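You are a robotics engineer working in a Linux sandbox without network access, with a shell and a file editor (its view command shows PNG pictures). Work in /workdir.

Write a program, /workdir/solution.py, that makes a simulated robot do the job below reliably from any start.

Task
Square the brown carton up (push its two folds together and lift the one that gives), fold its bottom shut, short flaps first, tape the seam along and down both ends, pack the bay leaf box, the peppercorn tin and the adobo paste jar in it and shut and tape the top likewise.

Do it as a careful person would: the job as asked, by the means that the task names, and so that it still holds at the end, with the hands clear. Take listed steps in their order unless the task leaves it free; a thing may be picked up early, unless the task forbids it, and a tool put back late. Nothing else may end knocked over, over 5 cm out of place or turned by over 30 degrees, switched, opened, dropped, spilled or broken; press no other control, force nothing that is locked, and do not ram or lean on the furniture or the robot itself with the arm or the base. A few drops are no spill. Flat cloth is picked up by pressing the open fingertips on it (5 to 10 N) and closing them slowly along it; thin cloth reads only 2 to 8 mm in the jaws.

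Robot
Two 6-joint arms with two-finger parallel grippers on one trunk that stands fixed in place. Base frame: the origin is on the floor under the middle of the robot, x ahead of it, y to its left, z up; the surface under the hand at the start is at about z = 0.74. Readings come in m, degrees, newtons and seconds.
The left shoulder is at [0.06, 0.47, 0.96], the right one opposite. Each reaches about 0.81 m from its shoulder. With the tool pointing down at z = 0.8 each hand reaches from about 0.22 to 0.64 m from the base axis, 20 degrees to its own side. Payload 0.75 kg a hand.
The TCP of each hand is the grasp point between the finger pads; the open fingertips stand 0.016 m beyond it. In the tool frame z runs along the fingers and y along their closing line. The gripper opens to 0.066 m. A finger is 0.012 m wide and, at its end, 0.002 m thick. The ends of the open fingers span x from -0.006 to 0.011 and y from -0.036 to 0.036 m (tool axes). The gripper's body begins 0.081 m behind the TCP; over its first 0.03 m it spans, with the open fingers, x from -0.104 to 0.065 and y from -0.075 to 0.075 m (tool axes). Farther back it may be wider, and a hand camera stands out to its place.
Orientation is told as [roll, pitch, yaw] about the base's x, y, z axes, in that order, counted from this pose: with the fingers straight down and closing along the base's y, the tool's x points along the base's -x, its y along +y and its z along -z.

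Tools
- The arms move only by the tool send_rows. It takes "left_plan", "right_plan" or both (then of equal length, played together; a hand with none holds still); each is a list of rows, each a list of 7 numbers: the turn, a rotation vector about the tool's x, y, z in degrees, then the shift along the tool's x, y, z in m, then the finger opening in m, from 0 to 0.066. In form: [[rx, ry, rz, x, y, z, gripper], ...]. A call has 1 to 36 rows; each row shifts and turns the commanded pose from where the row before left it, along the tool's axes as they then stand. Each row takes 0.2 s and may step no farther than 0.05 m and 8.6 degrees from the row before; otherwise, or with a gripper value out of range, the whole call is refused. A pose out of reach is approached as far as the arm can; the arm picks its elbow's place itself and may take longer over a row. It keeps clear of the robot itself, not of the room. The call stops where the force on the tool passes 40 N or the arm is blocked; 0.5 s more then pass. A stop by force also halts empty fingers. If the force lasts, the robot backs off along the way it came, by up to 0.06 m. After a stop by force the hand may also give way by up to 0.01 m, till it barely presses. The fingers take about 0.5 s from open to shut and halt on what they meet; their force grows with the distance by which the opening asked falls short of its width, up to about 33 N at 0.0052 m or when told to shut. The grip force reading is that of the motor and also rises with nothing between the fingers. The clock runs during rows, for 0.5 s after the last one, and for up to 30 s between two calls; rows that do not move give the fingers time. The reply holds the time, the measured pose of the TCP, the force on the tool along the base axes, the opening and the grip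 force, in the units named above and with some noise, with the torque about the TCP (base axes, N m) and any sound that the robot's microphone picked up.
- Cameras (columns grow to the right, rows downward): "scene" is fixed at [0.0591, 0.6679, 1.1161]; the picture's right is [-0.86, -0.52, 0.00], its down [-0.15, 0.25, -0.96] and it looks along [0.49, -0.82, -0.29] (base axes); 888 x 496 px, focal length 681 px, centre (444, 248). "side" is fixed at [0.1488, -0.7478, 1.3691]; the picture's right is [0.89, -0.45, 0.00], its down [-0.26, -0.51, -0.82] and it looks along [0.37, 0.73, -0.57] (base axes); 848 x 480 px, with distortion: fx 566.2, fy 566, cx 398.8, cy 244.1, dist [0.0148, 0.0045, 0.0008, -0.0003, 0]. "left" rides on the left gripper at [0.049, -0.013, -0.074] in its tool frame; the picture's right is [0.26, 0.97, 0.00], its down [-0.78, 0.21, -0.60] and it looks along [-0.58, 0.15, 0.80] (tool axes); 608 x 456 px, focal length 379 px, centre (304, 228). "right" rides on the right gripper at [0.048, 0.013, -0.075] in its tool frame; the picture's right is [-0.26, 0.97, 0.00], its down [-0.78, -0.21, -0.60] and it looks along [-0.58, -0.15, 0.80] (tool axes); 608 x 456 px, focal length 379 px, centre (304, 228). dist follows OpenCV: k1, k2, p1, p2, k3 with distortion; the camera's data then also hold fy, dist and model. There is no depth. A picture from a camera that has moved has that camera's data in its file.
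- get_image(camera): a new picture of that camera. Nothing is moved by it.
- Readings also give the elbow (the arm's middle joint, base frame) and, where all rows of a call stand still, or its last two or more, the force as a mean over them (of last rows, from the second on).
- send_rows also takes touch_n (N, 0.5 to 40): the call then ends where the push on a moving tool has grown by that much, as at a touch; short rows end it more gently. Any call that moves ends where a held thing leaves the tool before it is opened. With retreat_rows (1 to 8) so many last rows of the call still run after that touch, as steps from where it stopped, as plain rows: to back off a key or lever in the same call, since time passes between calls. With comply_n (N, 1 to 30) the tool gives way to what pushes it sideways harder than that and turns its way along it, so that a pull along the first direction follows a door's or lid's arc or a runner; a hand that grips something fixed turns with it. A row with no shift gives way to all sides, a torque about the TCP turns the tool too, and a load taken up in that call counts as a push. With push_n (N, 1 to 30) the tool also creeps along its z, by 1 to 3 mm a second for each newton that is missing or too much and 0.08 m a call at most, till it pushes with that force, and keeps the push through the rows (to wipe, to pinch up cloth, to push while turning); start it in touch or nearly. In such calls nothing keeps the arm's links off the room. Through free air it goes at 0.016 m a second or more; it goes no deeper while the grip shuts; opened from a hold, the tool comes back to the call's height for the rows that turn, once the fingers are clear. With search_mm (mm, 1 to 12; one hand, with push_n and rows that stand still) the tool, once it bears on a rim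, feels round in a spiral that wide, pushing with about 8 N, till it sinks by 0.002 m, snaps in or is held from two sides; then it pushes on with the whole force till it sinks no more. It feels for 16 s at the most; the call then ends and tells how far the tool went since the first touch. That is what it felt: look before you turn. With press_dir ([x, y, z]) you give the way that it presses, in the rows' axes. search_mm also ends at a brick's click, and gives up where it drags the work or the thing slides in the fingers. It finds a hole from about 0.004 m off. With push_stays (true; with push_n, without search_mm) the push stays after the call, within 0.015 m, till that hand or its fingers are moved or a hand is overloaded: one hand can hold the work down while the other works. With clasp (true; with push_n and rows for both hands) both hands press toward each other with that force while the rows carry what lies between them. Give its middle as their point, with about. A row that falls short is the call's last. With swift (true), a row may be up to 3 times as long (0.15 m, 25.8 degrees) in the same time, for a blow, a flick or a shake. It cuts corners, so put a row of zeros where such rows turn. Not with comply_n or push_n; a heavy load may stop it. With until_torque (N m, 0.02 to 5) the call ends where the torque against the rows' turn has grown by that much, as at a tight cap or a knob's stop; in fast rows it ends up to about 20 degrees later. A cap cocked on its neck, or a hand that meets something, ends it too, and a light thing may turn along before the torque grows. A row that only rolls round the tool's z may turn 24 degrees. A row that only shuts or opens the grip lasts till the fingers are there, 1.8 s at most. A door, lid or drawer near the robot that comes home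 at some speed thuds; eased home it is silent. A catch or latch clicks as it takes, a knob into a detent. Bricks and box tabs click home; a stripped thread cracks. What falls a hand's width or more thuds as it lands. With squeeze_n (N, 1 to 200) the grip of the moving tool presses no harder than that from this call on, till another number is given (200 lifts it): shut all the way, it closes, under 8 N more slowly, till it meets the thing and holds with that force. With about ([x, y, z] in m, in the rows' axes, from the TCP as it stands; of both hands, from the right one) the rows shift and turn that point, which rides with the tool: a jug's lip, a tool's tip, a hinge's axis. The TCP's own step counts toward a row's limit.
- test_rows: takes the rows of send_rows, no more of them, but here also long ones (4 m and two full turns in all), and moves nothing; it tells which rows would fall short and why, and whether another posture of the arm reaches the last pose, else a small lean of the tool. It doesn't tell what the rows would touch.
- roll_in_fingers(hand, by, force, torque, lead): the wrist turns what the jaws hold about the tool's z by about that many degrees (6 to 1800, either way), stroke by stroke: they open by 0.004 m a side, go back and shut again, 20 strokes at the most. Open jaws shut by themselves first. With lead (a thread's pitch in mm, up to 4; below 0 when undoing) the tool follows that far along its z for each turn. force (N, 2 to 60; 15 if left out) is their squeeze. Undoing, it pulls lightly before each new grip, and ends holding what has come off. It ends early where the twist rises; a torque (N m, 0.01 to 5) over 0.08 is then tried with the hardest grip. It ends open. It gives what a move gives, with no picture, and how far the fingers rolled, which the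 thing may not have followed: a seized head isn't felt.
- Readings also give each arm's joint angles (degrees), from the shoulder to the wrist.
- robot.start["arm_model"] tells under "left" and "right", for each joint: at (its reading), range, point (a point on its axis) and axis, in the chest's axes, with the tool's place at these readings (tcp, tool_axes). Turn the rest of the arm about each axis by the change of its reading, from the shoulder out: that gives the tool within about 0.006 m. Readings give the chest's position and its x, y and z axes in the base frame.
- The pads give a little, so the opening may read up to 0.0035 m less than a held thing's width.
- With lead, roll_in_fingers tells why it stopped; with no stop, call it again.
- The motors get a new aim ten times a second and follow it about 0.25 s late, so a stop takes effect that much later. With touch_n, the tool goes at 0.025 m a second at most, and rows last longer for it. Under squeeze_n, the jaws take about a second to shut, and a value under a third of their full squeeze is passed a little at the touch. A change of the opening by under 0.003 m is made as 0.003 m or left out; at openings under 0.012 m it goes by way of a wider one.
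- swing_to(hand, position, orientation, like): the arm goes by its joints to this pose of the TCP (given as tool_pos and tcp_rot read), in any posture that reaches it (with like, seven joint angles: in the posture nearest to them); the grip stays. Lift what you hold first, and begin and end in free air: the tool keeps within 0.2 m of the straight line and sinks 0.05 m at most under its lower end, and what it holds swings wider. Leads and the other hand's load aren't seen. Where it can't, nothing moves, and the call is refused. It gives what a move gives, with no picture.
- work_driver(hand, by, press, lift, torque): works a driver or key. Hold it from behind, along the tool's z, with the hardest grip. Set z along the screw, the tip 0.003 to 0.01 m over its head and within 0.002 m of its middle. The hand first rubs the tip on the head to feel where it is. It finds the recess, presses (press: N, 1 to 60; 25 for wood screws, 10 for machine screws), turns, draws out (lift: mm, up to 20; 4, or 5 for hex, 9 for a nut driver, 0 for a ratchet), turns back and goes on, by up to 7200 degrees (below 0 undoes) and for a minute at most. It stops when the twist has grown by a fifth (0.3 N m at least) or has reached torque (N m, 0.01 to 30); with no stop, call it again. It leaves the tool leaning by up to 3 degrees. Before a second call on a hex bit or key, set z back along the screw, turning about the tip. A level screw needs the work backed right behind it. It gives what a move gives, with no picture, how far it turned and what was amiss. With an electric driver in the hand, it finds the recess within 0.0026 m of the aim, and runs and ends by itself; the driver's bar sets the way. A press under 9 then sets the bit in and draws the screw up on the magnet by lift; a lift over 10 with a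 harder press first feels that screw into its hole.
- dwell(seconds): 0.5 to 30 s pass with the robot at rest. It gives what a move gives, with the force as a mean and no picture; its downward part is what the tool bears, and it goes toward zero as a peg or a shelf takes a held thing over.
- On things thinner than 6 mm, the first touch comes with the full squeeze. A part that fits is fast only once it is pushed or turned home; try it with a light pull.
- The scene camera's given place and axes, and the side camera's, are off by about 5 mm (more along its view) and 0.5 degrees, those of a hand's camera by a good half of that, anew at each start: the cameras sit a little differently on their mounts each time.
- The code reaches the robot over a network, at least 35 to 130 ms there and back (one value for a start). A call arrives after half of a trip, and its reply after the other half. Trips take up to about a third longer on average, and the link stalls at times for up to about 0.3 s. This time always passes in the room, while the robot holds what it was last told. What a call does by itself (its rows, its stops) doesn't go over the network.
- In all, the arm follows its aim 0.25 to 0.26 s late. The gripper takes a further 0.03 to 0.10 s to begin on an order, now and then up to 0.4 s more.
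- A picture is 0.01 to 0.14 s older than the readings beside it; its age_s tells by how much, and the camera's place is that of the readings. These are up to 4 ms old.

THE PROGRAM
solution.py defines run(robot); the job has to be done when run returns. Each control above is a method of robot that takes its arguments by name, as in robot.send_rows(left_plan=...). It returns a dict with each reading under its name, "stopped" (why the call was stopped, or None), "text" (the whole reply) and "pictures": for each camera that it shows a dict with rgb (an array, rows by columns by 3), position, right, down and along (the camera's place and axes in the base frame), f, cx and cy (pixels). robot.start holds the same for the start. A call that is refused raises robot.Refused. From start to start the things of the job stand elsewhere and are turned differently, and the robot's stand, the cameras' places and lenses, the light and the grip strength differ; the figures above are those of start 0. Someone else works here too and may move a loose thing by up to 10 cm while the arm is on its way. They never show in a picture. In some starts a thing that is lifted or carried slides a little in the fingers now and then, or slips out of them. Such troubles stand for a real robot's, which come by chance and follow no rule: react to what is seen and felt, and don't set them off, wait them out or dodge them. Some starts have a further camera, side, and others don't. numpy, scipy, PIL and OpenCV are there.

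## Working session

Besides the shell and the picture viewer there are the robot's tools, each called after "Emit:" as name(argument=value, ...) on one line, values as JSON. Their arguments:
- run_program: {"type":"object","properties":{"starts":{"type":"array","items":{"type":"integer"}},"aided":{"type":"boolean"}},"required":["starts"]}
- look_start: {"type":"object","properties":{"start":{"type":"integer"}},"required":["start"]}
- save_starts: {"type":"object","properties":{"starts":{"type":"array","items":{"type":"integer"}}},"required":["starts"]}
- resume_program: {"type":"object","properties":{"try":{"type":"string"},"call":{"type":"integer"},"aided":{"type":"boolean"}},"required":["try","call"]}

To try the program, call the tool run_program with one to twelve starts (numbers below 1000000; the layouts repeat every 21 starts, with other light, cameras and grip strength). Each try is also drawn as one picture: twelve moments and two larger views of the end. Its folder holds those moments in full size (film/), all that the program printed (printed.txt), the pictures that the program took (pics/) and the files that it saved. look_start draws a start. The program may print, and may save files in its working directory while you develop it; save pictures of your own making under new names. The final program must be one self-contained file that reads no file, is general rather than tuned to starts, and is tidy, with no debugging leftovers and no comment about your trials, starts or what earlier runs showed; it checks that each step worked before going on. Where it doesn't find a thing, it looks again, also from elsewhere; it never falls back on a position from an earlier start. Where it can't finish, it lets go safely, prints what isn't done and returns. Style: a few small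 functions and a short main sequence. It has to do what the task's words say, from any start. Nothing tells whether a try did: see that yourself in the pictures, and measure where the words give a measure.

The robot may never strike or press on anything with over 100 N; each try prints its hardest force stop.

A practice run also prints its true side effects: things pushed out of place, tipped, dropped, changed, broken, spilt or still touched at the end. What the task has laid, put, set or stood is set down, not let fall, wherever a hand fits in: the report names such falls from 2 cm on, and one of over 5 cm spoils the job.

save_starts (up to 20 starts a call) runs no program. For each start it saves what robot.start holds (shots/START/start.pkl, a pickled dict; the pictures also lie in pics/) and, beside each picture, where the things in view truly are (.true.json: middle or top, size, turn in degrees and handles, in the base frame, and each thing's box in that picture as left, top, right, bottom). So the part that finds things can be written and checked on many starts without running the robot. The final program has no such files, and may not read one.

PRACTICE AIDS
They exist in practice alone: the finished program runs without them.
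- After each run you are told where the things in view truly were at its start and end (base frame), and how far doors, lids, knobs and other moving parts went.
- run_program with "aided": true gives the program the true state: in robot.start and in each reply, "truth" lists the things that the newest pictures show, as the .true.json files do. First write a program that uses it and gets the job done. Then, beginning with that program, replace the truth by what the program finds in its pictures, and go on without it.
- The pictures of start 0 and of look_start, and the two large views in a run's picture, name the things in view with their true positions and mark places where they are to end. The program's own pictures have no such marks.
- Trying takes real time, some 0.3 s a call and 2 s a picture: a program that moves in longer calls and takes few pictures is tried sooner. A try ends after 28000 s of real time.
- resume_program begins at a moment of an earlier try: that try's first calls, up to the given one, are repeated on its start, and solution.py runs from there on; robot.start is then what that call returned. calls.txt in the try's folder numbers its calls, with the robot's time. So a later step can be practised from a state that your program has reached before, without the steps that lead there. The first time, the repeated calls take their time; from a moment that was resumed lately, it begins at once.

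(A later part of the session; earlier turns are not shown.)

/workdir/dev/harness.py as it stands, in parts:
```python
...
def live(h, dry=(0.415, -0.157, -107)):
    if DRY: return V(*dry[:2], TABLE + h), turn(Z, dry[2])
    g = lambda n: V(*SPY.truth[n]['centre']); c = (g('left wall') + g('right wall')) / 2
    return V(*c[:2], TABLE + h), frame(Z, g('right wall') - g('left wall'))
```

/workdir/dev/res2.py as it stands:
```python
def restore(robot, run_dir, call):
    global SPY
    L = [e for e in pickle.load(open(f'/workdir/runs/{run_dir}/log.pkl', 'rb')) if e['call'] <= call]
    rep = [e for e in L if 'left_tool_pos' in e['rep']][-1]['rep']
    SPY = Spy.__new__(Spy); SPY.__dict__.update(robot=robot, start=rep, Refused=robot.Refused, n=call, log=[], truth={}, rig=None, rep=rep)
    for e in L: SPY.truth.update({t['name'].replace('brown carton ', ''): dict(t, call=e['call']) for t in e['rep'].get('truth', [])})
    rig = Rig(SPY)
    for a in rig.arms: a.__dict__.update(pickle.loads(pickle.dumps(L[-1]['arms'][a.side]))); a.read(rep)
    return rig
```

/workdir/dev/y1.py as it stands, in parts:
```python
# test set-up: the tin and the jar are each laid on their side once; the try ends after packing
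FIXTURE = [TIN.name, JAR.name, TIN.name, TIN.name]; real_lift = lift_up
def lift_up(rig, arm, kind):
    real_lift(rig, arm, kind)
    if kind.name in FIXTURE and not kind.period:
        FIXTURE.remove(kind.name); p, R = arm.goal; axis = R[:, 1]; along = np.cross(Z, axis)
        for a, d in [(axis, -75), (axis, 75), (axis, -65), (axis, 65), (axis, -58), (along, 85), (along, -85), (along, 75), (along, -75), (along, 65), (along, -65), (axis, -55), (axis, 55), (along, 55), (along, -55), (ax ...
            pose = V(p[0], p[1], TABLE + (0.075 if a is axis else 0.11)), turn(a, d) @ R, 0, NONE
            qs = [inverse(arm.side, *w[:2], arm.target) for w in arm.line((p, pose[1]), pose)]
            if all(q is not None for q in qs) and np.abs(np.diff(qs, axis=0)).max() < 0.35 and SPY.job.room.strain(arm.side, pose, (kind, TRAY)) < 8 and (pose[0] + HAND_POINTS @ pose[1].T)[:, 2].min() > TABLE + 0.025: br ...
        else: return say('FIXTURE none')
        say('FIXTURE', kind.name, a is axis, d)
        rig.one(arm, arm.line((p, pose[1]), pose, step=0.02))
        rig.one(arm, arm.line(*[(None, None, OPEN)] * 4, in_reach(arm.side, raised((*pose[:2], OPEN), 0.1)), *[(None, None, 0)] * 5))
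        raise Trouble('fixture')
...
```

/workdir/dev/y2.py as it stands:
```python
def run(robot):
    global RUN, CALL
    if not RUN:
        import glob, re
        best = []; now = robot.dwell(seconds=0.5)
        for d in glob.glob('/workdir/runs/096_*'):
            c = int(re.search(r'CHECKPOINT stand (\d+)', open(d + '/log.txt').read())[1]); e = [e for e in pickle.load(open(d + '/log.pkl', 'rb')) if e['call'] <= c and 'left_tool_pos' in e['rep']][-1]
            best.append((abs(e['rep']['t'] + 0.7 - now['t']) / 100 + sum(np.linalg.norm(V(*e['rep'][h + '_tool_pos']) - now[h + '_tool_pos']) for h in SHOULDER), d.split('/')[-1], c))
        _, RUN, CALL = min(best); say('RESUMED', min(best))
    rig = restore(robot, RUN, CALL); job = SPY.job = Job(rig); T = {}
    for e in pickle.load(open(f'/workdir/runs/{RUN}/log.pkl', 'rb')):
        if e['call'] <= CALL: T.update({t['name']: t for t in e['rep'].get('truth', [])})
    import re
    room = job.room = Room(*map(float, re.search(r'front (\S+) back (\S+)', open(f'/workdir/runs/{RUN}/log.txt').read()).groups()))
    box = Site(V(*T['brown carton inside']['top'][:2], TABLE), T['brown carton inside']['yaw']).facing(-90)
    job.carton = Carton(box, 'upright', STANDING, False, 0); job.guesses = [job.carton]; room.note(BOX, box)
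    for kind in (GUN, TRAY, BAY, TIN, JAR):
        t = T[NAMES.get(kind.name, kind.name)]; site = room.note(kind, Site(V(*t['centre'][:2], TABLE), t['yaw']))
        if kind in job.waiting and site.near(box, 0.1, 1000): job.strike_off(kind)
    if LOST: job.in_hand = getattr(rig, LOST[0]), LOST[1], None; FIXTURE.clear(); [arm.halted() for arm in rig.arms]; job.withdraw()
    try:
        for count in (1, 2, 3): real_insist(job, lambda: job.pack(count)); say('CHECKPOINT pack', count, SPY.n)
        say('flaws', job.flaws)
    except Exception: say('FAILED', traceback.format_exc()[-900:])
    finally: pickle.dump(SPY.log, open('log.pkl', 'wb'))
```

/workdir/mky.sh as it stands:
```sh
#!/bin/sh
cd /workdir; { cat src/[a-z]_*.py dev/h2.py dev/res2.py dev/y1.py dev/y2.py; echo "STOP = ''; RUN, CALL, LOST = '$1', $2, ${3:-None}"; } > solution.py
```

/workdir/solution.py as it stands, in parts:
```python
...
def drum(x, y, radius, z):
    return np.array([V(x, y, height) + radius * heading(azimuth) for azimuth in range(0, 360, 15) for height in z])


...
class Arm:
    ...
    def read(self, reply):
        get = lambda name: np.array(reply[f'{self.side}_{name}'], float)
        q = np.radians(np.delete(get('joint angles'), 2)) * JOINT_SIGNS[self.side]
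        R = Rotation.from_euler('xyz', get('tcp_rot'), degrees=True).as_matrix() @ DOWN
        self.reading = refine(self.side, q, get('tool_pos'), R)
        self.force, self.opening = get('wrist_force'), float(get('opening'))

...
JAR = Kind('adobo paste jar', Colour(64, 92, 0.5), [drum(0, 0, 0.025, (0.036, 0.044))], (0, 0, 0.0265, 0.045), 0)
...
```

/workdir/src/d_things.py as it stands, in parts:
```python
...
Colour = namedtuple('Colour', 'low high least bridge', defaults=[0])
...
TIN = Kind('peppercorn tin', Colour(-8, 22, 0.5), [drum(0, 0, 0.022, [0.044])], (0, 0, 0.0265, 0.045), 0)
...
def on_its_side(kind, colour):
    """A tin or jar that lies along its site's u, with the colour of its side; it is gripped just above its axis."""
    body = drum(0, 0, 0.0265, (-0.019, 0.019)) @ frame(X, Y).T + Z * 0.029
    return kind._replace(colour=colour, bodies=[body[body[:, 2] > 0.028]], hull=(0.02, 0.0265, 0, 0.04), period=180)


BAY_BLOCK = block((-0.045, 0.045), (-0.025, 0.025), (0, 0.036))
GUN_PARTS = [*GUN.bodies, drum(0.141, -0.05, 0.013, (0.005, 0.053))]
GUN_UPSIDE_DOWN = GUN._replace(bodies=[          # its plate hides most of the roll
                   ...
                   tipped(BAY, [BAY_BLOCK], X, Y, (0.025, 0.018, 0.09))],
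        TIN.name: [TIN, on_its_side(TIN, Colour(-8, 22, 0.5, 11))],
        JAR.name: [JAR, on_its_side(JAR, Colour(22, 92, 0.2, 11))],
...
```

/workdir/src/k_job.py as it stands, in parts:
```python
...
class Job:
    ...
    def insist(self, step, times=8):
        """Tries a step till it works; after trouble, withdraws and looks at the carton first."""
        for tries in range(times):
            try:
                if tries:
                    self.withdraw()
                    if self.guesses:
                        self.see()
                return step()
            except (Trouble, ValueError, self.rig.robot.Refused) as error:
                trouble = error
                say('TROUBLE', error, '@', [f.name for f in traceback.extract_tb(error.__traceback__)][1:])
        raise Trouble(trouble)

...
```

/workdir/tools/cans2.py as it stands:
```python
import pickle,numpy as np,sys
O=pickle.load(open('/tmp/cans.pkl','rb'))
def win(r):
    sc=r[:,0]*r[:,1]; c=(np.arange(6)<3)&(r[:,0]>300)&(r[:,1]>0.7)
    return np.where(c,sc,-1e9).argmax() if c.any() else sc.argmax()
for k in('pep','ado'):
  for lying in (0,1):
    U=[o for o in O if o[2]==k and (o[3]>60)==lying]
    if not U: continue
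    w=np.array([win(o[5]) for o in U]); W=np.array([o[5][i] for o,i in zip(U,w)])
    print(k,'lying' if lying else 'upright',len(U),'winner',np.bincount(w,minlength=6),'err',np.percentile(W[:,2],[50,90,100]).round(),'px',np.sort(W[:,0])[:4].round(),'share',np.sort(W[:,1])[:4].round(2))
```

View /tmp/m2.png

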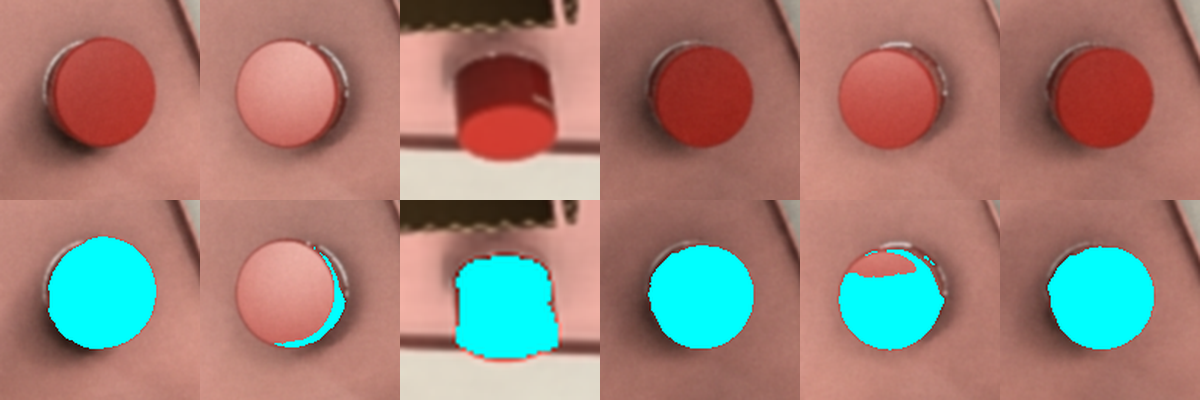

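```bash
cd /workdir && python3 - <<'E'
def sub(p,a,b):
    s=open(p).read(); assert s.count(a)==1,(p,a,s.count(a)); open(p,'w').write(s.replace(a,b))
sub('src/d_things.py',"[TIN, on_its_side(TIN, Colour(-8, 22, 0.5, 11))]","[TIN, on_its_side(TIN, Colour(-8, 22, 0.5, 11)), TIN_UPSIDE_DOWN]")
sub('src/d_things.py',"GUN_PARTS = [","TIN_UPSIDE_DOWN = TIN._replace(bodies=[drum(0, 0, 0.0255, (0.012, 0.044))])\nGUN_PARTS = [")
sub('dev/y1.py',"for a, d in [(axis, -75)","for (a, d), h in itertools.product([(axis, -75)")
sub('dev/y1.py',"(axis, -45), (axis, 45)]:","(axis, -45), (axis, 45)], (0.04, 0.055, 0.07, 0.09, 0.11)):")
sub('dev/y1.py',"TABLE + (0.075 if a is axis else 0.11)","TABLE + h")
sub('dev/y1.py',"a is axis, d)","a is axis, d, h)")
sub('dev/y1.py',"TABLE + 0.025: break","TABLE + 0.018: break")
sub('tools/cans2.py',"np.arange(6)<3","np.arange(len(r))<3")
sub('tools/cans2.py',"for lying in (0,1):","for lying in (0,1,2):")
sub('tools/cans2.py',"(o[3]>60)==lying","round(o[3]/90)==lying")
sub('tools/cans2.py',"'lying' if lying else 'upright'","('upright','lying','upside down')[lying]")
E
python3 tools/cans.py /tmp/cans.pkl 082_start455 096_ 104_ 105_ && python3 tools/cans2.py; ./mky.sh "" 0 && python3 -c "import ast;ast.parse(open('solution.py').read())"; sed -n 5,9p dev/y1.py | cut -c1-200
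```

```text
154
pep upright 49 winner [27  3 19  0  0  0] err [ 3. 10. 12.] px [ 625. 1136. 1136. 1150.] share [0.75 0.78 0.94 0.98]
pep upside down 31 winner [ 0  0  0  0  0  0 21  3  7] err [2. 4. 4.] px [2461. 2487. 2489. 2515.] share [0.75 0.78 0.78 0.78]
ado upright 50 winner [26  5 15  3  1  0] err [ 4.  8. 11.] px [1910. 1940. 2231. 2520.] share [0.35 0.39 0.42 0.53]
ado lying 24 winner [ 0  0  0 24  0  0] err [3. 4. 6.] px [2616. 3048. 3097. 3165.] share [0.52 0.53 0.55 0.55]
    if kind.name in FIXTURE and not kind.period:
        FIXTURE.remove(kind.name); p, R = arm.goal; axis = R[:, 1]; along = np.cross(Z, axis)
        for (a, d), h in itertools.product([(axis, -75), (axis, 75), (axis, -65), (axis, 65), (axis, -58), (along, 85), (along, -85), (along, 75), (along, -75), (along, 65), (along, -65), (axis, -55),
            pose = V(p[0], p[1], TABLE + h), turn(a, d) @ R, 0, NONE
            qs = [inverse(arm.side, *w[:2], arm.target) for w in arm.line((p, pose[1]), pose)]
```

Emit:
resume_program(try="096_start522", call=367, aided=true)

```text
start 522: the program ran to its end; ended at 1196 s after 301 calls; force stops 0; side effects: none; picture: runs/106_start522/film.png
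truly, at the start (base frame, m): brown carton middle [0.445, -0.097, 0.742], turned -80.0 degrees; bay leaf box middle [0.356, 0.173, 0.762], turned 80.0 degrees; brown carton inside top [0.401, -0.105, 0.818], turned -80.0 degrees; peppercorn tin middle [0.433, 0.153, 0.764], turned 76.0 degrees; adobo paste jar middle [0.511, 0.134, 0.764], turned 76.0 degrees; brown carton back bottom flap middle [0.384, -0.26, 0.751], turned to 0.0 degrees (shut 90.0, open 0.0); brown carton front bottom flap middle [0.357, -0.113, 0.742], turned to 0.0 degrees (shut 90.0, open 0.0); brown carton left bottom flap middle [0.355, -0.078, 0.748], turned to 0.0 degrees (shut 90.0, open 0.0); brown carton back wall middle [0.472, -0.245, 0.751], turned to 178.0 degrees (shut 90.0, open 0.0); brown carton left wall middle [0.438, -0.063, 0.748], turned to 2.0 degrees (shut 90.0, open 0.0); brown carton back top flap middle [0.559, -0.229, 0.751], turned to 0.0 degrees (shut 90.0, open 0.0); brown carton front top flap middle [0.532, -0.081, 0.742], turned to 0.0 degrees (shut 90.0, open 0.0); brown carton left top flap middle [0.522, -0.047, 0.748], turned to 0.0 degrees (shut 90.0, open 0.0); pink tray middle [0.433, 0.153, 0.747], turned 76.0 degrees; brown carton right top flap middle [0.561, -0.264, 0.744], turned to -0.0 degrees (shut 90.0, open 0.0); leaflet middle [0.726, -0.106, 0.873], turned -91.0 degrees
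truly, at the end (base frame, m): brown carton middle [0.354, -0.193, 0.792], turned 84.0 degrees; bay leaf box middle [0.465, -0.158, 0.765], turned -7.0 degrees; brown carton inside top [0.431, -0.202, 0.748], turned 84.0 degrees; peppercorn tin middle [0.474, -0.248, 0.768], turned 6.0 degrees; adobo paste jar middle [0.38, -0.236, 0.774], turned -93.0 degrees; brown carton left top flap middle [0.419, -0.312, 0.877], turned to 0.0 degrees (shut 90.0, open 0.0); brown carton right top flap middle [0.443, -0.09, 0.877], turned to -0.0 degrees (shut 90.0, open 0.0); brown carton front top flap middle [0.355, -0.193, 0.881], turned to 0.8 degrees (shut 90.0, open 0.0); brown carton back top flap middle [0.507, -0.209, 0.881], turned to 0.3 degrees (shut 90.0, open 0.0); brown carton left wall middle [0.419, -0.312, 0.792], turned to 89.5 degrees (shut 90.0, open 0.0); brown carton right wall middle [0.443, -0.09, 0.792], turned to 89.5 degrees (shut 90.0, open 0.0); brown carton back wall middle [0.507, -0.209, 0.792], turned to 90.5 degrees (shut 90.0, open 0.0); brown carton left bottom flap middle [0.422, -0.274, 0.746], turned to 89.9 degrees (shut 90.0, open 0.0); brown carton right bottom flap middle [0.439, -0.128, 0.746], turned to 89.9 degrees (shut 90.0, open 0.0); brown carton front bottom flap middle [0.392, -0.198, 0.742], turned to 90.2 degrees (shut 90.0, open 0.0); brown carton back bottom flap middle [0.469, -0.205, 0.742], turned to 90.2 degrees (shut 90.0, open 0.0)
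truly, parts that move: brown carton back bottom flap turns from 90 (shut) to 0 (open) degrees: 0 at the start, 0 to 90.2 on the way, 90.2 at the end; brown carton front bottom flap turns from 90 (shut) to 0 (open) degrees: 0 at the start, 0 to 90.2 on the way, 90.2 at the end; brown carton left bottom flap turns from 90 (shut) to 0 (open) degrees: 0 at the start, 0 to 89.9 on the way, 89.9 at the end; brown carton back wall turns from 90 (shut) to 0 (open) degrees: 178 at the start, 90.5 to 178 on the way, 90.5 at the end; brown carton left wall turns from 90 (shut) to 0 (open) degrees: 2 at the start, 2 to 89.5 on the way, 89.5 at the end; brown carton back top flap turns from 90 (shut) to 0 (open) degrees: 0 at the start, 0 to 1 on the way, 0.3 at the end; brown carton front top flap turns from 90 (shut) to 0 (open) degrees: 0 at the start, 0 to 0.8 on the way, 0.8 at the end; brown carton left top flap turns from 90 (shut) to 0 (open) degrees: 0 at the start, 0 to 0 on the way, 0 at the end
```

```bash
cd /workdir && cp old/final_v2.py solution.py; for d in runs/106_*; do echo == $d; grep "RESUMED\|FIXTURE\|TROUBLE\|FAILED\|CHECKPOINT\|flaws\|packed" $d/log.txt | sed 's/l:e.*|//; s/@.*pack_one/@/' | cut -c1-130; done; grep "saw pepper" runs/106_*/log.txt | grep "tilt \(8\|9\|1[78]\)" | awk '{$1="";$2="";$3="";print}' | cut -c1-120 | head -24
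```

```text
== runs/106_start522
RESUMED (np.float64(0.01183239003586179), '096_start522', 367)
[415] packed t=767  463/-157/765 -8/0 in hand 82/46/200 
CHECKPOINT pack 1 420
FIXTURE peppercorn tin True -75 0.09
TROUBLE fixture @', 'lift_up']
FIXTURE peppercorn tin True -75 0.09
TROUBLE fixture @', 'lift_up']
FIXTURE peppercorn tin True -75 0.11
TROUBLE fixture @', 'lift_up']
[569] packed t=1020  474/-248/768 6/180 in hand 69/-44/209 
CHECKPOINT pack 2 574
FIXTURE adobo paste jar True -75 0.09
TROUBLE fixture @', 'lift_up']
[662] packed t=1188  380/-236/774 -93/89 in hand 20/39/208 
CHECKPOINT pack 3 667
flaws []
   [0.4 0.186] -180.0 err [2 3] share 0.38 views 2 h 0.045 px 999 tilt 180
   [0.39 0.186] -180.0 err [-8 3] share 0.29 views 1 h 0.045 px 3050 tilt 180
   [0.4 0.187] -180.0 err [2 4] share 0.42 views 1 h 0.045 px -1746 tilt 180
   [0.396 0.182] -71.6 err [-2 -1] 88.4 share 0.32 views 2 h 0.04 px 1101 tilt 180
   [0.394 0.185] 23.1 err [-4 2] 3.1 share 0.43 views 1 h 0.04 px 3768 tilt 180
   [0.506 0.221] -134.9 err [108 38] 25.1 share 0.30 views 1 h 0.04 px -80 tilt 180
   [0.395 0.182] -180.0 err [-3 -1] share 0.66 views 2 h 0.045 px 1573 tilt 180
   [0.395 0.185] -180.0 err [-3 2] share 0.83 views 1 h 0.045 px 4242 tilt 180
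   [0.509 0.224] -180.0 err [111 41] share 0.20 views 1 h 0.045 px -39 tilt 180
   [0.395 0.182] -180.0 err [-3 -1] share 0.84 views 2 h 0.045 px 7001 tilt 180
   [0.395 0.184] -180.0 err [-3 1] share 0.94 views 1 h 0.045 px 3893 tilt 180
   [0.394 0.182] -180.0 err [-4 -1] share 0.90 views 1 h 0.045 px 3223 tilt 180
   [0.394 0.183] -180.0 err [-4 0] share 0.67 views 1 h 0.045 px 18946 tilt 180
   [0.394 0.183] -180.0 err [-4 0] share 0.65 views 1 h 0.045 px 25790 tilt 180
   [0.345 0.039] -180.0 err [1 0] share 0.74 views 2 h 0.045 px 156 tilt 180
   [0.369 0.131] -180.0 err [25 92] share 0.10 views 1 h 0.045 px -917 tilt 180
   [0.344 0.039] -180.0 err [0 0] share 0.98 views 1 h 0.045 px 2919 tilt 180
   [0.341 0.036] -180.0 err [-3 -3] share 0.78 views 1 h 0.045 px 15187 tilt 180
   [0.339 0.036] -180.0 err [-5 -3] share 0.51 views 1 h 0.045 px 21284 tilt 180
```

```bash
cd /workdir && python3 - <<'E'
import re
p='dev/y1.py'; s=open(p).read()
s=re.sub(r"itertools.product\(\[\(axis, -75\).*?\], \(0.04", "itertools.product([(axis, k * a) for a in (ANGLES.pop(0), 45) for k in (-1, 1)], (0.04", s)
s=s.replace("FIXTURE = [TIN.name, JAR.name, TIN.name, TIN.name]","ANGLES = [52, 45, 58, 40, 52]; FIXTURE = [TIN.name] * 5")
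open(p,'w').write(s)
E
./mky.sh "" 0 && python3 -c "import ast;ast.parse(open('solution.py').read())"; sed -n 2,8p dev/y1.py | cut -c1-170
```

```text
ANGLES = [52, 45, 58, 40, 52]; FIXTURE = [TIN.name] * 5; real_lift = lift_up
def lift_up(rig, arm, kind):
    real_lift(rig, arm, kind)
    if kind.name in FIXTURE and not kind.period:
        FIXTURE.remove(kind.name); p, R = arm.goal; axis = R[:, 1]; along = np.cross(Z, axis)
        for (a, d), h in itertools.product([(axis, k * a) for a in (ANGLES.pop(0), 45) for k in (-1, 1)], (0.04, 0.055, 0.07, 0.09, 0.11)):
            pose = V(p[0], p[1], TABLE + h), turn(a, d) @ R, 0, NONE
```

Emit:
resume_program(try="096_start522", call=367, aided=true)

```text
start 522: the program ran to its end; ended at 1030 s after 196 calls; force stops 0; side effects: none; picture: runs/107_start522/film.png
truly, at the start (base frame, m): brown carton middle [0.445, -0.097, 0.742], turned -80.0 degrees; bay leaf box middle [0.356, 0.173, 0.762], turned 80.0 degrees; brown carton inside top [0.401, -0.105, 0.818], turned -80.0 degrees; peppercorn tin middle [0.433, 0.153, 0.764], turned 76.0 degrees; adobo paste jar middle [0.511, 0.134, 0.764], turned 76.0 degrees; brown carton back bottom flap middle [0.384, -0.26, 0.751], turned to 0.0 degrees (shut 90.0, open 0.0); brown carton front bottom flap middle [0.357, -0.113, 0.742], turned to 0.0 degrees (shut 90.0, open 0.0); brown carton left bottom flap middle [0.355, -0.078, 0.748], turned to 0.0 degrees (shut 90.0, open 0.0); brown carton back wall middle [0.472, -0.245, 0.751], turned to 178.0 degrees (shut 90.0, open 0.0); brown carton left wall middle [0.438, -0.063, 0.748], turned to 2.0 degrees (shut 90.0, open 0.0); brown carton back top flap middle [0.559, -0.229, 0.751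], turned to 0.0 degrees (shut 90.0, open 0.0); brown carton front top flap middle [0.532, -0.081, 0.742], turned to 0.0 degrees (shut 90.0, open 0.0); brown carton left top flap middle [0.522, -0.047, 0.748], turned to 0.0 degrees (shut 90.0, open 0.0); pink tray middle [0.433, 0.153, 0.747], turned 76.0 degrees; brown carton right top flap middle [0.561, -0.264, 0.744], turned to -0.0 degrees (shut 90.0, open 0.0); leaflet middle [0.726, -0.106, 0.873], turned -91.0 degrees
truly, at the end (base frame, m): brown carton middle [0.351, -0.191, 0.792], turned 83.0 degrees; bay leaf box middle [0.463, -0.16, 0.765], turned -7.0 degrees; brown carton inside top [0.428, -0.201, 0.748], turned 83.0 degrees; peppercorn tin middle [0.471, -0.249, 0.768], turned 53.0 degrees; adobo paste jar middle [0.377, -0.237, 0.768], turned -125.0 degrees; brown carton left top flap middle [0.414, -0.312, 0.877], turned to 0.0 degrees (shut 90.0, open 0.0); brown carton right top flap middle [0.442, -0.09, 0.877], turned to -0.0 degrees (shut 90.0, open 0.0); brown carton front top flap middle [0.352, -0.191, 0.881], turned to 0.2 degrees (shut 90.0, open 0.0); brown carton back top flap middle [0.504, -0.21, 0.881], turned to 0.1 degrees (shut 90.0, open 0.0); brown carton left wall middle [0.414, -0.312, 0.792], turned to 89.5 degrees (shut 90.0, open 0.0); brown carton right wall middle [0.442, -0.09, 0.792], turned to 89.5 degrees (shut 90.0, open 0.0); brown carton back wall middle [0.504, -0.21, 0.792], turned to 90.5 degrees (shut 90.0, open 0.0); brown carton left bottom flap middle [0.418, -0.274, 0.746], turned to 89.9 degrees (shut 90.0, open 0.0); brown carton right bottom flap middle [0.437, -0.128, 0.746], turned to 89.9 degrees (shut 90.0, open 0.0); brown carton front bottom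 flap middle [0.389, -0.196, 0.742], turned to 90.2 degrees (shut 90.0, open 0.0); brown carton back bottom flap middle [0.466, -0.205, 0.742], turned to 90.2 degrees (shut 90.0, open 0.0)
truly, parts that move: brown carton back bottom flap turns from 90 (shut) to 0 (open) degrees: 0 at the start, 0 to 90.2 on the way, 90.2 at the end; brown carton front bottom flap turns from 90 (shut) to 0 (open) degrees: 0 at the start, 0 to 90.2 on the way, 90.2 at the end; brown carton left bottom flap turns from 90 (shut) to 0 (open) degrees: 0 at the start, 0 to 89.9 on the way, 89.9 at the end; brown carton back wall turns from 90 (shut) to 0 (open) degrees: 178 at the start, 90.5 to 178 on the way, 90.5 at the end; brown carton left wall turns from 90 (shut) to 0 (open) degrees: 2 at the start, 2 to 89.5 on the way, 89.5 at the end; brown carton back top flap turns from 90 (shut) to 0 (open) degrees: 0 at the start, -0.3 to 0.8 on the way, 0.1 at the end; brown carton front top flap turns from 90 (shut) to 0 (open) degrees: 0 at the start, 0 to 0.8 on the way, 0.2 at the end; brown carton left top flap turns from 90 (shut) to 0 (open) degrees: 0 at the start, 0 to 0 on the way, 0 at the end
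```

```bash
cd /workdir && cp old/final_v2.py solution.py; for d in runs/107_*; do echo == $d; grep "RESUMED\|FIXTURE\|TROUBLE\|FAILED\|CHECKPOINT\|flaws\|packed" $d/log.txt | sed 's/l:e.*|//; s/@.*pack_one/@/' | cut -c1-130; done; grep "saw pepper" runs/107_*/log.txt | grep "tilt \(8\|9\)" | awk '{$1="";$2="";$3="";print}' | cut -c1-120 | head -24
```

```text
== runs/107_start522
RESUMED (np.float64(0.01183239003586179), '096_start522', 367)
[414] packed t=766  463/-159/765 -7/0 in hand 79/43/201 
CHECKPOINT pack 1 419
FIXTURE peppercorn tin True -52 0.04
TROUBLE fixture @', 'lift_up']
FIXTURE none
FIXTURE none
[503] packed t=922  471/-249/768 53/0 in hand 72/-46/207 
CHECKPOINT pack 2 508
[557] packed t=1022  377/-237/768 -125/0 in hand 25/41/219 
CHECKPOINT pack 3 562
flaws []
```

```bash
cd /workdir && sed -i 's/ANGLES = \[52, 45, 58, 40, 52\]/ANGLES = [63, 60, 58, 66, 52]/' dev/y1.py && sed -i 's/for count in (1, 2, 3): real_insist/for count in (1, 2): real_insist/' dev/y2.py && ./mky.sh "" 0 && python3 -c "import ast;ast.parse(open('solution.py').read())"
```

```text
(no output)
```

Emit:
resume_program(try="096_start522", call=367, aided=true)

```text
start 522: the program ran to its end; ended at 939 s after 146 calls; force stops 0; side effects: none; picture: runs/108_start522/film.png
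truly, at the start (base frame, m): brown carton middle [0.445, -0.097, 0.742], turned -80.0 degrees; bay leaf box middle [0.356, 0.173, 0.762], turned 80.0 degrees; brown carton inside top [0.401, -0.105, 0.818], turned -80.0 degrees; peppercorn tin middle [0.433, 0.153, 0.764], turned 76.0 degrees; adobo paste jar middle [0.511, 0.134, 0.764], turned 76.0 degrees; brown carton back bottom flap middle [0.384, -0.26, 0.751], turned to 0.0 degrees (shut 90.0, open 0.0); brown carton front bottom flap middle [0.357, -0.113, 0.742], turned to 0.0 degrees (shut 90.0, open 0.0); brown carton left bottom flap middle [0.355, -0.078, 0.748], turned to 0.0 degrees (shut 90.0, open 0.0); brown carton back wall middle [0.472, -0.245, 0.751], turned to 178.0 degrees (shut 90.0, open 0.0); brown carton left wall middle [0.438, -0.063, 0.748], turned to 2.0 degrees (shut 90.0, open 0.0); brown carton back top flap middle [0.559, -0.229, 0.751], turned to 0.0 degrees (shut 90.0, open 0.0); brown carton front top flap middle [0.532, -0.081, 0.742], turned to 0.0 degrees (shut 90.0, open 0.0); brown carton left top flap middle [0.522, -0.047, 0.748], turned to 0.0 degrees (shut 90.0, open 0.0); pink tray middle [0.433, 0.153, 0.747], turned 76.0 degrees; brown carton right top flap middle [0.561, -0.264, 0.744], turned to -0.0 degrees (shut 90.0, open 0.0); leaflet middle [0.726, -0.106, 0.873], turned -91.0 degrees
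truly, at the end (base frame, m): brown carton middle [0.352, -0.191, 0.792], turned 83.0 degrees; bay leaf box middle [0.464, -0.156, 0.765], turned -7.0 degrees; brown carton inside top [0.428, -0.201, 0.748], turned 83.0 degrees; peppercorn tin middle [0.477, -0.246, 0.773], turned 84.0 degrees; adobo paste jar middle [0.511, 0.134, 0.764], turned 76.0 degrees; brown carton left top flap middle [0.415, -0.311, 0.877], turned to 0.0 degrees (shut 90.0, open 0.0); brown carton right top flap middle [0.442, -0.089, 0.877], turned to -0.0 degrees (shut 90.0, open 0.0); brown carton front top flap middle [0.353, -0.191, 0.881], turned to 0.8 degrees (shut 90.0, open 0.0); brown carton back top flap middle [0.505, -0.209, 0.881], turned to -0.3 degrees (shut 90.0, open 0.0); brown carton left wall middle [0.415, -0.311, 0.792], turned to 89.5 degrees (shut 90.0, open 0.0); brown carton right wall middle [0.443, -0.089, 0.792], turned to 89.5 degrees (shut 90.0, open 0.0); brown carton back wall middle [0.505, -0.209, 0.792], turned to 90.5 degrees (shut 90.0, open 0.0); brown carton left bottom flap middle [0.419, -0.273, 0.746], turned to 89.9 degrees (shut 90.0, open 0.0); brown carton right bottom flap middle [0.438, -0.127, 0.746], turned to 89.9 degrees (shut 90.0, open 0.0); brown carton front bottom flap middle [0.39, -0.196, 0.742], turned to 90.2 degrees (shut 90.0, open 0.0); brown carton back bottom flap middle [0.467, -0.204, 0.742], turned to 90.2 degrees (shut 90.0, open 0.0)
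truly, parts that move: brown carton back bottom flap turns from 90 (shut) to 0 (open) degrees: 0 at the start, 0 to 90.2 on the way, 90.2 at the end; brown carton front bottom flap turns from 90 (shut) to 0 (open) degrees: 0 at the start, 0 to 90.2 on the way, 90.2 at the end; brown carton left bottom flap turns from 90 (shut) to 0 (open) degrees: 0 at the start, 0 to 89.9 on the way, 89.9 at the end; brown carton back wall turns from 90 (shut) to 0 (open) degrees: 178 at the start, 90.5 to 178 on the way, 90.5 at the end; brown carton left wall turns from 90 (shut) to 0 (open) degrees: 2 at the start, 2 to 89.5 on the way, 89.5 at the end; brown carton back top flap turns from 90 (shut) to 0 (open) degrees: 0 at the start, -0.3 to 1.5 on the way, -0.3 at the end; brown carton front top flap turns from 90 (shut) to 0 (open) degrees: 0 at the start, 0 to 0.8 on the way, 0.8 at the end; brown carton left top flap turns from 90 (shut) to 0 (open) degrees: 0 at the start, 0 to 0 on the way, 0 at the end
```

```bash
cd /workdir && cp old/final_v2.py solution.py; for d in runs/108_*; do echo == $d; grep "RESUMED\|FIXTURE\|TROUBLE\|FAILED\|CHECKPOINT\|flaws\|packed" $d/log.txt | sed 's/l:e.*|//; s/@.*pack_one/@/' | cut -c1-130; done; grep "saw pepper" runs/108_*/log.txt | grep "tilt \(8\|9\)" | awk '{$1="";$2="";$3="";print}' | cut -c1-120 | head -24
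```

```text
== runs/108_start522
RESUMED (np.float64(0.01183239003586179), '096_start522', 367)
[416] packed t=768  464/-156/765 -7/0 in hand 79/46/201 
CHECKPOINT pack 1 421
FIXTURE peppercorn tin True -63 0.055
TROUBLE fixture @', 'lift_up']
TROUBLE the peppercorn tin has moved @', 'close_on', 'hover_over']
[507] packed t=928  477/-246/773 84/89 in hand 63/-41/201 
CHECKPOINT pack 2 512
flaws []
   [0.419 0.154] -180.0 err [-3 -5] share 0.35 views 2 h 0.045 px 1188 tilt 89
   [0.417 0.151] -180.0 err [-5 -8] share 0.30 views 1 h 0.045 px 801 tilt 89
   [0.419 0.156] -180.0 err [-3 -3] share 0.32 views 1 h 0.045 px 452 tilt 89
   [0.42 0.158] -41.2 err [-2 -1] 89.8 share 0.62 views 2 h 0.04 px 4874 tilt 89
   [0.42 0.159] -40.9 err [-2 0] -89.9 share 0.64 views 1 h 0.04 px 2558 tilt 89
   [0.42 0.158] -41.1 err [-2 -1] 89.9 share 0.64 views 1 h 0.04 px 2349 tilt 89
   [0.418 0.16 ] -180.0 err [-4 1] share 0.49 views 2 h 0.045 px 240 tilt 89
   [0.42 0.159] -180.0 err [-2 0] share 0.42 views 1 h 0.045 px 358 tilt 89
   [0.418 0.16 ] -180.0 err [-4 1] share 0.46 views 1 h 0.045 px -54 tilt 89
   [0.42 0.158] -40.9 err [-2 -1] -89.9 share 0.62 views 2 h 0.04 px 4431 tilt 89
   [0.42 0.158] -43.8 err [-2 -1] 87.2 share 0.56 views 1 h 0.04 px 2309 tilt 89
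   [0.419 0.158] -41.1 err [-3 -1] 89.9 share 0.62 views 1 h 0.04 px 2126 tilt 89
   [0.421 0.154] 9.0 err [-1 -5] -40.0 share 0.18 views 1 h 0.04 px 8328 tilt 89
   [0.42 0.158] -41.2 err [-2 -1] 89.8 share 0.61 views 2 h 0.04 px 4315 tilt 89
   [0.42 0.159] -40.2 err [-2 0] -89.2 share 0.62 views 1 h 0.04 px 2241 tilt 89
   [0.419 0.157] -40.6 err [-3 -2] -89.6 share 0.64 views 1 h 0.04 px 2091 tilt 89
   [0.419 0.154] 5.8 err [-3 -5] -43.2 share 0.17 views 1 h 0.04 px 8299 tilt 89
   [0.418 0.159] 40.0 err [-4 0] -9.0 share 0.28 views 1 h 0.04 px 12548 tilt 89
   [0.333 0.052] -102.3 err [1 1] -87.3 share 0.57 views 2 h 0.04 px 2232 tilt 89
   [0.335 0.055] -124.1 err [3 4] 70.9 share 0.49 views 1 h 0.04 px 1168 tilt 89
   [0.333 0.052] -106.7 err [1 1] 88.3 share 0.59 views 1 h 0.04 px 1091 tilt 89
   [0.332 0.046] -99.4 err [ 0 -5] -84.4 share 0.49 views 1 h 0.04 px 3275 tilt 89
   [0.333 0.039] -93.6 err [ 1 -12] -78.6 share 0.19 views 1 h 0.04 px 4527 tilt 89
```

```bash
cd /workdir && python3 - <<'E'
def sub(p,a,b):
    s=open(p).read(); assert s.count(a)==1,(p,a,s.count(a)); open(p,'w').write(s.replace(a,b))
sub('src/k_job.py',"                trouble = error\n","                trouble = error\n                print('Setback:', trouble)\n")
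E
python3 tools/clean.py /workdir/solution.py && cp solution.py old/final_v3.py && rm -rf old/src_v3 && cp -r src old/src_v3 && diff old/final_v2.py solution.py; for s in 548 549 550 552 553 554 555 557 559 561 564 572; do ls -d runs/*start$s shots/$s 2>/dev/null; done; md5sum solution.py; python3 -c "import runpy; print(runpy.run_path('solution.py')['run'])"
```

```text
2242 lines; 0 over 120
793a794
> LIDDED = TIN.name, JAR.name
810a812,817
> def on_its_side(kind, colour):
>     """A tin or jar that lies along its site's u, with the colour of its side; it is gripped just above its axis."""
>     body = drum(0, 0, 0.0265, (-0.019, 0.019)) @ frame(X, Y).T + Z * 0.029
>     return kind._replace(colour=colour, bodies=[body[body[:, 2] > 0.028]], hull=(0.02, 0.0265, 0, 0.04), period=180)
> 
> 
811a819
> TIN_UPSIDE_DOWN = TIN._replace(bodies=[drum(0, 0, 0.0255, (0.012, 0.044))])
818a827,828
>         TIN.name: [TIN, on_its_side(TIN, Colour(-8, 22, 0.5, 11)), TIN_UPSIDE_DOWN],
>         JAR.name: [JAR, on_its_side(JAR, Colour(22, 92, 0.2, 11))],
843c853
<     views, length, has_lid = [], lies[0].hull[0], lies[0] is TIN or lies[0] is JAR
---
>     views, length, has_lid = [], lies[0].hull[0], lies[0].name in LIDDED
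853c863,864
<         pixels, share, site, lie = max(fits, key=lambda fit: fit[0] * fit[1], default=(0, 0, None, None))
---
>         clear_lids = [fit for fit in fits if has_lid and fit[3] is lies[0] and fit[0] > 300 and fit[1] > 0.7]
>         pixels, share, site, lie = max(clear_lids or fits, key=lambda fit: fit[0] * fit[1], default=(0, 0, None, None))
1725c1736
<             ways = itertools.product((item.yaw, item.yaw + 180), (0, -0.025, 0.025), (0, -12, 12))
---
>             ways = itertools.product((item.yaw, item.yaw + 180), V(0, -1, 1) * (kind.hull[0] - 0.02), (0, -12, 12))
1762c1773
<     if not (0.03 if kind is BAY else 0.042) < arm.opening < 0.058:
---
>     if not (0.03 if kind.period else 0.042) < arm.opening < 0.058:
1780c1791
<     """Lifts what is gripped; the hand's camera tells whether it has stayed as it was in the fingers."""
---
>     """Lifts what is gripped; if it was upright, the hand's camera tells whether it has stayed so in the fingers."""
1787c1798
<     if ((before > 0.5) & (after < -0.5)).sum() > 0.3 * (before > 0.5).sum():
---
>     if kind is LIES[kind.name][0] and ((before > 0.5) & (after < -0.5)).sum() > 0.3 * (before > 0.5).sum():
1850a1862,1868
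> def shows_inside(view, box, kind):
>     """Whether a thing's colour is seen on the carton's floor; deep shade is left out, as its colours are false."""
>     floor = view.cover([box.points(block((-0.105, 0.105), (-0.07, 0.07), (0.01, 0.05)))], view.pose) > view.hidden
>     light = view.rgb.max(2)[floor]
>     return ((view.marks(LIES[kind.name][0].colour)[floor] > 0.5) & (light > 0.8 * np.median(light))).sum() > 100
> 
> 
1883,1884c1901
<     """The site of a thing that may have fallen; it is first laid as it should lie."""
<     lies = LIES.get(kind.name, [kind])
---
>     """The site of a thing that may have fallen. A tin or jar is noted as it lies; the others are first laid flat."""
1887c1904,1906
<         lie, site = search(rig, arm, lies, before)
---
>         lie, site = search(rig, arm, LIES[kind.name], before)
>         if kind.name in LIDDED:
>             kind = lie
2106c2125
<         """Looks into the carton, and strikes a thing off if it is seen there."""
---
>         """Looks into the carton, from a second place if need be, and strikes a thing off if it is seen there."""
2108,2113c2127,2131
<         view = view_from(self.rig, self.rig.right, box.at(0, 0, 0.38), box.place, 40)
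<         inside = view.cover([box.points(block((-0.105, 0.105), (-0.07, 0.07), (0.01, 0.05)))], view.pose)
<         if (view.marks(kind.colour)[inside > 0] > 0.5).sum() < 300:
<             return False
<         self.strike_off(kind)
<         return True
---
>         for u in (0, 0.07):
>             if shows_inside(view_from(self.rig, self.rig.right, box.at(u, 0, 0.38), box.place, 40), box, kind):
>                 self.strike_off(kind)
>                 return True
>         return False
2167a2186
>                 self.waiting = [self.room.things[thing.name][0] for thing in self.waiting]
2180a2200
>                 print('Setback:', trouble)
ce032bea3cf627c2f143a9d4f325cfde  solution.py
<function run at 0x7ffa1b304ae0>
```

Emit:
run_program(starts=[548,549,550,552,553,554,555,557,559,561,564,572], aided=false)

```text
start 548: the program ran to its end; ended at 1455 s after 839 calls; force stops 0; side effects: none; picture: runs/109_start548/film.png
truly, at the start (base frame, m): brown carton middle [0.492, -0.137, 0.742], turned -90.0 degrees; bay leaf box middle [0.56, 0.326, 0.762], turned -39.0 degrees; brown carton inside top [0.447, -0.137, 0.818], turned -90.0 degrees; peppercorn tin middle [0.505, 0.267, 0.764], turned -43.0 degrees; adobo paste jar middle [0.45, 0.209, 0.764], turned -43.0 degrees; brown carton left bottom flap middle [0.407, -0.102, 0.748], turned to 0.0 degrees (shut 90.0, open 0.0); brown carton front bottom flap middle [0.403, -0.137, 0.742], turned to 0.0 degrees (shut 90.0, open 0.0); brown carton left wall middle [0.492, -0.102, 0.748], turned to 2.0 degrees (shut 90.0, open 0.0); brown carton back bottom flap middle [0.403, -0.287, 0.751], turned to 0.0 degrees (shut 90.0, open 0.0); brown carton left top flap middle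 [0.577, -0.102, 0.748], turned to 0.0 degrees (shut 90.0, open 0.0); pink tray middle [0.505, 0.267, 0.747], turned -43.0 degrees; brown carton right bottom flap middle [0.407, -0.322, 0.744], turned to -0.0 degrees (shut 90.0, open 0.0); brown carton back wall middle [0.492, -0.287, 0.751], turned to 178.0 degrees (shut 90.0, open 0.0); brown carton front top flap middle [0.581, -0.137, 0.742], turned to 0.0 degrees (shut 90.0, open 0.0); brown carton right wall middle [0.492, -0.322, 0.744], turned to 2.0 degrees (shut 90.0, open 0.0); brown carton back top flap middle [0.58, -0.287, 0.751], turned to 0.0 degrees (shut 90.0, open 0.0)
truly, at the end (base frame, m): brown carton middle [0.484, -0.191, 0.792], turned -100.0 degrees; bay leaf box middle [0.37, -0.225, 0.765], turned 171.0 degrees; brown carton inside top [0.408, -0.178, 0.748], turned -100.0 degrees; peppercorn tin middle [0.367, -0.131, 0.768], turned 55.0 degrees; adobo paste jar middle [0.449, -0.153, 0.767], turned -91.0 degrees; red tape gun middle [0.513, -0.497, 0.769], turned -1.0 degrees; brown carton right top flap middle [0.396, -0.251, 0.839], turned to 90.0 degrees (shut 90.0, open 0.0); brown carton left top flap middle [0.421, -0.106, 0.839], turned to 90.0 degrees (shut 90.0, open 0.0); brown carton back top flap middle [0.37, -0.172, 0.843], turned to 90.3 degrees (shut 90.0, open 0.0); brown carton right wall middle [0.39, -0.289, 0.792], turned to 89.5 degrees (shut 90.0, open 0.0); brown carton front top flap middle [0.446, -0.184, 0.843], turned to 90.3 degrees (shut 90.0, open 0.0); brown carton left wall middle [0.427, -0.068, 0.792], turned to 89.5 degrees (shut 90.0, open 0.0); brown carton back wall middle [0.332, -0.166, 0.792], turned to 90.5 degrees (shut 90.0, open 0.0);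 brown carton right bottom flap middle [0.396, -0.251, 0.745], turned to 89.7 degrees (shut 90.0, open 0.0); brown carton left bottom flap middle [0.421, -0.106, 0.745], turned to 89.7 degrees (shut 90.0, open 0.0); brown carton back bottom flap middle [0.37, -0.172, 0.742], turned to 90.0 degrees (shut 90.0, open 0.0)
truly, parts that move: brown carton left bottom flap turns from 90 (shut) to 0 (open) degrees: 0 at the start, 0 to 117.7 on the way, 89.7 at the end; brown carton front bottom flap turns from 90 (shut) to 0 (open) degrees: 0 at the start, 0 to 90.5 on the way, 90 at the end; brown carton left wall turns from 90 (shut) to 0 (open) degrees: 2 at the start, 2 to 135 on the way, 89.5 at the end; brown carton back bottom flap turns from 90 (shut) to 0 (open) degrees: 0 at the start, 0 to 90.3 on the way, 90 at the end; brown carton left top flap turns from 90 (shut) to 0 (open) degrees: 0 at the start, 0 to 114.5 on the way, 90 at the end; brown carton right bottom flap turns from 90 (shut) to 0 (open) degrees: -0 at the start, -0 to 115 on the way, 89.7 at the end; brown carton back wall turns from 90 (shut) to 0 (open) degrees: 178 at the start, 45 to 178 on the way, 90.5 at the end; brown carton front top flap turns from 90 (shut) to 0 (open) degrees: 0 at the start, -2.1 to 90.3 on the way, 90.3 at the end
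Setback: the adobo paste jar has moved
Setback: stopped in row 9 (right hand): the held thing left the tool; the commanded pose is now the measured one
The carton is packed, and taped below and above.

start 549: the program ran to its end; ended at 1449 s after 796 calls; force stops 0; side effects: none; picture: runs/109_start549/film.png
truly, at the start (base frame, m): brown carton middle [0.424, -0.28, 0.742], turned -86.0 degrees; bay leaf box middle [0.567, 0.053, 0.762], turned -121.0 degrees; brown carton inside top [0.38, -0.282, 0.818], turned -86.0 degrees; peppercorn tin middle [0.501, 0.098, 0.764], turned -125.0 degrees; adobo paste jar middle [0.435, 0.144, 0.764], turned -125.0 degrees; brown carton back wall middle [0.433, -0.429, 0.751], turned to 178.0 degrees (shut 90.0, open 0.0); brown carton back top flap middle [0.522, -0.424, 0.751], turned to 0.0 degrees (shut 90.0, open 0.0); brown carton right wall middle [0.436, -0.465, 0.744], turned to 2.0 degrees (shut 90.0, open 0.0); brown carton right top flap middle [0.52, -0.459, 0.744], turned to -0.0 degrees (shut 90.0, open 0.0); brown carton front top flap middle [0.513, -0.274, 0.742], turned to 0.0 degrees (shut 90.0, open 0.0); brown carton back bottom flap middle [0.345, -0.435, 0.751], turned to 0.0 degrees (shut 90.0, open 0.0); brown carton left wall middle [0.422, -0.245, 0.748], turned to 2.0 degrees (shut 90.0, open 0.0); brown carton left top flap middle [0.507, -0.239, 0.748], turned to 0.0 degrees (shut 90.0, open 0.0); brown carton right bottom flap middle [0.351, -0.47, 0.744], turned to -0.0 degrees (shut 90.0, open 0.0); brown carton front bottom flap middle [0.336, -0.285, 0.742], turned to 0.0 degrees (shut 90.0, open 0.0); leaflet middle [0.703, -0.275, 0.873], turned -91.0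 degrees
truly, at the end (base frame, m): brown carton middle [0.482, -0.19, 0.792], turned -99.0 degrees; bay leaf box middle [0.37, -0.225, 0.765], turned -8.0 degrees; brown carton inside top [0.406, -0.179, 0.748], turned -99.0 degrees; peppercorn tin middle [0.363, -0.14, 0.767], turned 36.0 degrees; adobo paste jar middle [0.45, -0.146, 0.768], turned -147.0 degrees; brown carton left top flap middle [0.417, -0.106, 0.839], turned to 90.0 degrees (shut 90.0, open 0.0); red tape gun middle [0.423, -0.65, 0.769], turned -10.0 degrees; brown carton back top flap middle [0.368, -0.174, 0.843], turned to 90.3 degrees (shut 90.0, open 0.0); brown carton front top flap middle [0.444, -0.184, 0.843], turned to 90.3 degrees (shut 90.0, open 0.0); brown carton left wall middle [0.423, -0.068, 0.792], turned to 89.6 degrees (shut 90.0, open 0.0); brown carton back wall middle [0.33, -0.168, 0.792], turned to 90.4 degrees (shut 90.0, open 0.0); brown carton right top flap middle [0.395, -0.252, 0.839], turned to 90.0 degrees (shut 90.0, open 0.0); brown carton left bottom flap middle [0.417, -0.106, 0.745], turned to 89.7 degrees (shut 90.0, open 0.0); brown carton back bottom flap middle [0.368, -0.174, 0.742], turned to 90.0 degrees (shut 90.0, open 0.0); brown carton right wall middle [0.389, -0.29, 0.792], turned to 89.6 degrees (shut 90.0, open 0.0); brown carton front bottom flap middle [0.444, -0.184, 0.742], turned to 90.0 degrees (shut 90.0, open 0.0)
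truly, parts that move: brown carton back wall turns from 90 (shut) to 0 (open) degrees: 178 at the start, 45 to 178 on the way, 90.4 at the end; brown carton back top flap turns from 90 (shut) to 0 (open) degrees: 0 at the start, -0.8 to 90.3 on the way, 90.3 at the end; brown carton right wall turns from 90 (shut) to 0 (open) degrees: 2 at the start, 2 to 135 on the way, 89.6 at the end; brown carton right top flap turns from 90 (shut) to 0 (open) degrees: -0 at the start, -0 to 115.6 on the way, 90 at the end; brown carton front top flap turns from 90 (shut) to 0 (open) degrees: 0 at the start, -2.2 to 90.3 on the way, 90.3 at the end; brown carton back bottom flap turns from 90 (shut) to 0 (open) degrees: 0 at the start, 0 to 90.3 on the way, 90 at the end; brown carton left wall turns from 90 (shut) to 0 (open) degrees: 2 at the start, 2 to 135 on the way, 89.6 at the end; brown carton left top flap turns from 90 (shut) to 0 (open) degrees: 0 at the start, 0 to 111.7 on the way, 90 at the end
Setback: stopped in row 11 (right hand): the held thing left the tool; the commanded pose is now the measured one
The carton is packed, and taped below and above.

start 550: the program ran to its end; ended at 1409 s after 808 calls; force stops 0; side effects: none; picture: runs/109_start550/film.png
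truly, at the start (base frame, m): brown carton middle [0.532, -0.163, 0.742], turned -94.0 degrees; bay leaf box middle [0.541, 0.069, 0.762], turned -149.0 degrees; brown carton inside top [0.487, -0.16, 0.818], turned -94.0 degrees; peppercorn tin middle [0.505, 0.14, 0.764], turned -153.0 degrees; adobo paste jar middle [0.468, 0.211, 0.764], turned -153.0 degrees; brown carton left bottom flap middle [0.449, -0.123, 0.748], turned to 0.0 degrees (shut 90.0, open 0.0); brown carton front bottom flap middle [0.443, -0.157, 0.742], turned to 0.0 degrees (shut 90.0, open 0.0); brown carton back bottom flap middle [0.433, -0.307, 0.751], turned to 0.0 degrees (shut 90.0, open 0.0); pink tray middle [0.505, 0.14, 0.747], turned -153.0 degrees; brown carton right bottom flap middle [0.435, -0.342, 0.744], turned to -0.0 degrees (shut 90.0, open 0.0); brown carton left wall middle [0.534, -0.128, 0.748], turned to 2.0 degrees (shut 90.0, open 0.0); brown carton back wall middle [0.522, -0.313, 0.751], turned to 178.0 degrees (shut 90.0, open 0.0); brown carton right wall middle [0.52, -0.348, 0.744], turned to 2.0 degrees (shut 90.0, open 0.0); brown carton left top flap middle [0.619, -0.133, 0.748], turned to 0.0 degrees (shut 90.0, open 0.0); brown carton front top flap middle [0.62, -0.169, 0.742], turned to 0.0 degrees (shut 90.0, open 0.0); brown carton back top flap middle [0.611, -0.318, 0.751], turned to 0.0 degrees (shut 90.0, open 0.0)
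truly, at the end (base frame, m): brown carton middle [0.488, -0.189, 0.792], turned -99.0 degrees; bay leaf box middle [0.375, -0.221, 0.765], turned -9.0 degrees; brown carton inside top [0.412, -0.176, 0.748], turned -99.0 degrees; peppercorn tin middle [0.37, -0.128, 0.768], turned -16.0 degrees; red tape gun middle [0.532, -0.551, 0.769], turned 1.0 degrees; brown carton left top flap middle [0.424, -0.104, 0.839], turned to 90.0 degrees (shut 90.0, open 0.0); brown carton back top flap middle [0.373, -0.171, 0.843], turned to 90.3 degrees (shut 90.0, open 0.0); brown carton front top flap middle [0.45, -0.183, 0.843], turned to 90.3 degrees (shut 90.0, open 0.0); brown carton left wall middle [0.429, -0.066, 0.792], turned to 89.6 degrees (shut 90.0, open 0.0); brown carton right top flap middle [0.4, -0.25, 0.839], turned to 90.0 degrees (shut 90.0, open 0.0); brown carton right wall middle [0.394, -0.287, 0.792], turned to 89.6 degrees (shut 90.0, open 0.0); brown carton back wall middle [0.336, -0.165, 0.792], turned to 90.4 degrees (shut 90.0, open 0.0); brown carton left bottom flap middle [0.424, -0.104, 0.745], turned to 89.7 degrees (shut 90.0, open 0.0); brown carton back bottom flap middle [0.373, -0.171, 0.742], turned to 90.0 degrees (shut 90.0, open 0.0); brown carton right bottom flap middle [0.4, -0.25, 0.745], turned to 89.7 degrees (shut 90.0, open 0.0); brown carton front bottom flap middle [0.45, -0.183, 0.742], turned to 90.0 degrees (shut 90.0, open 0.0)
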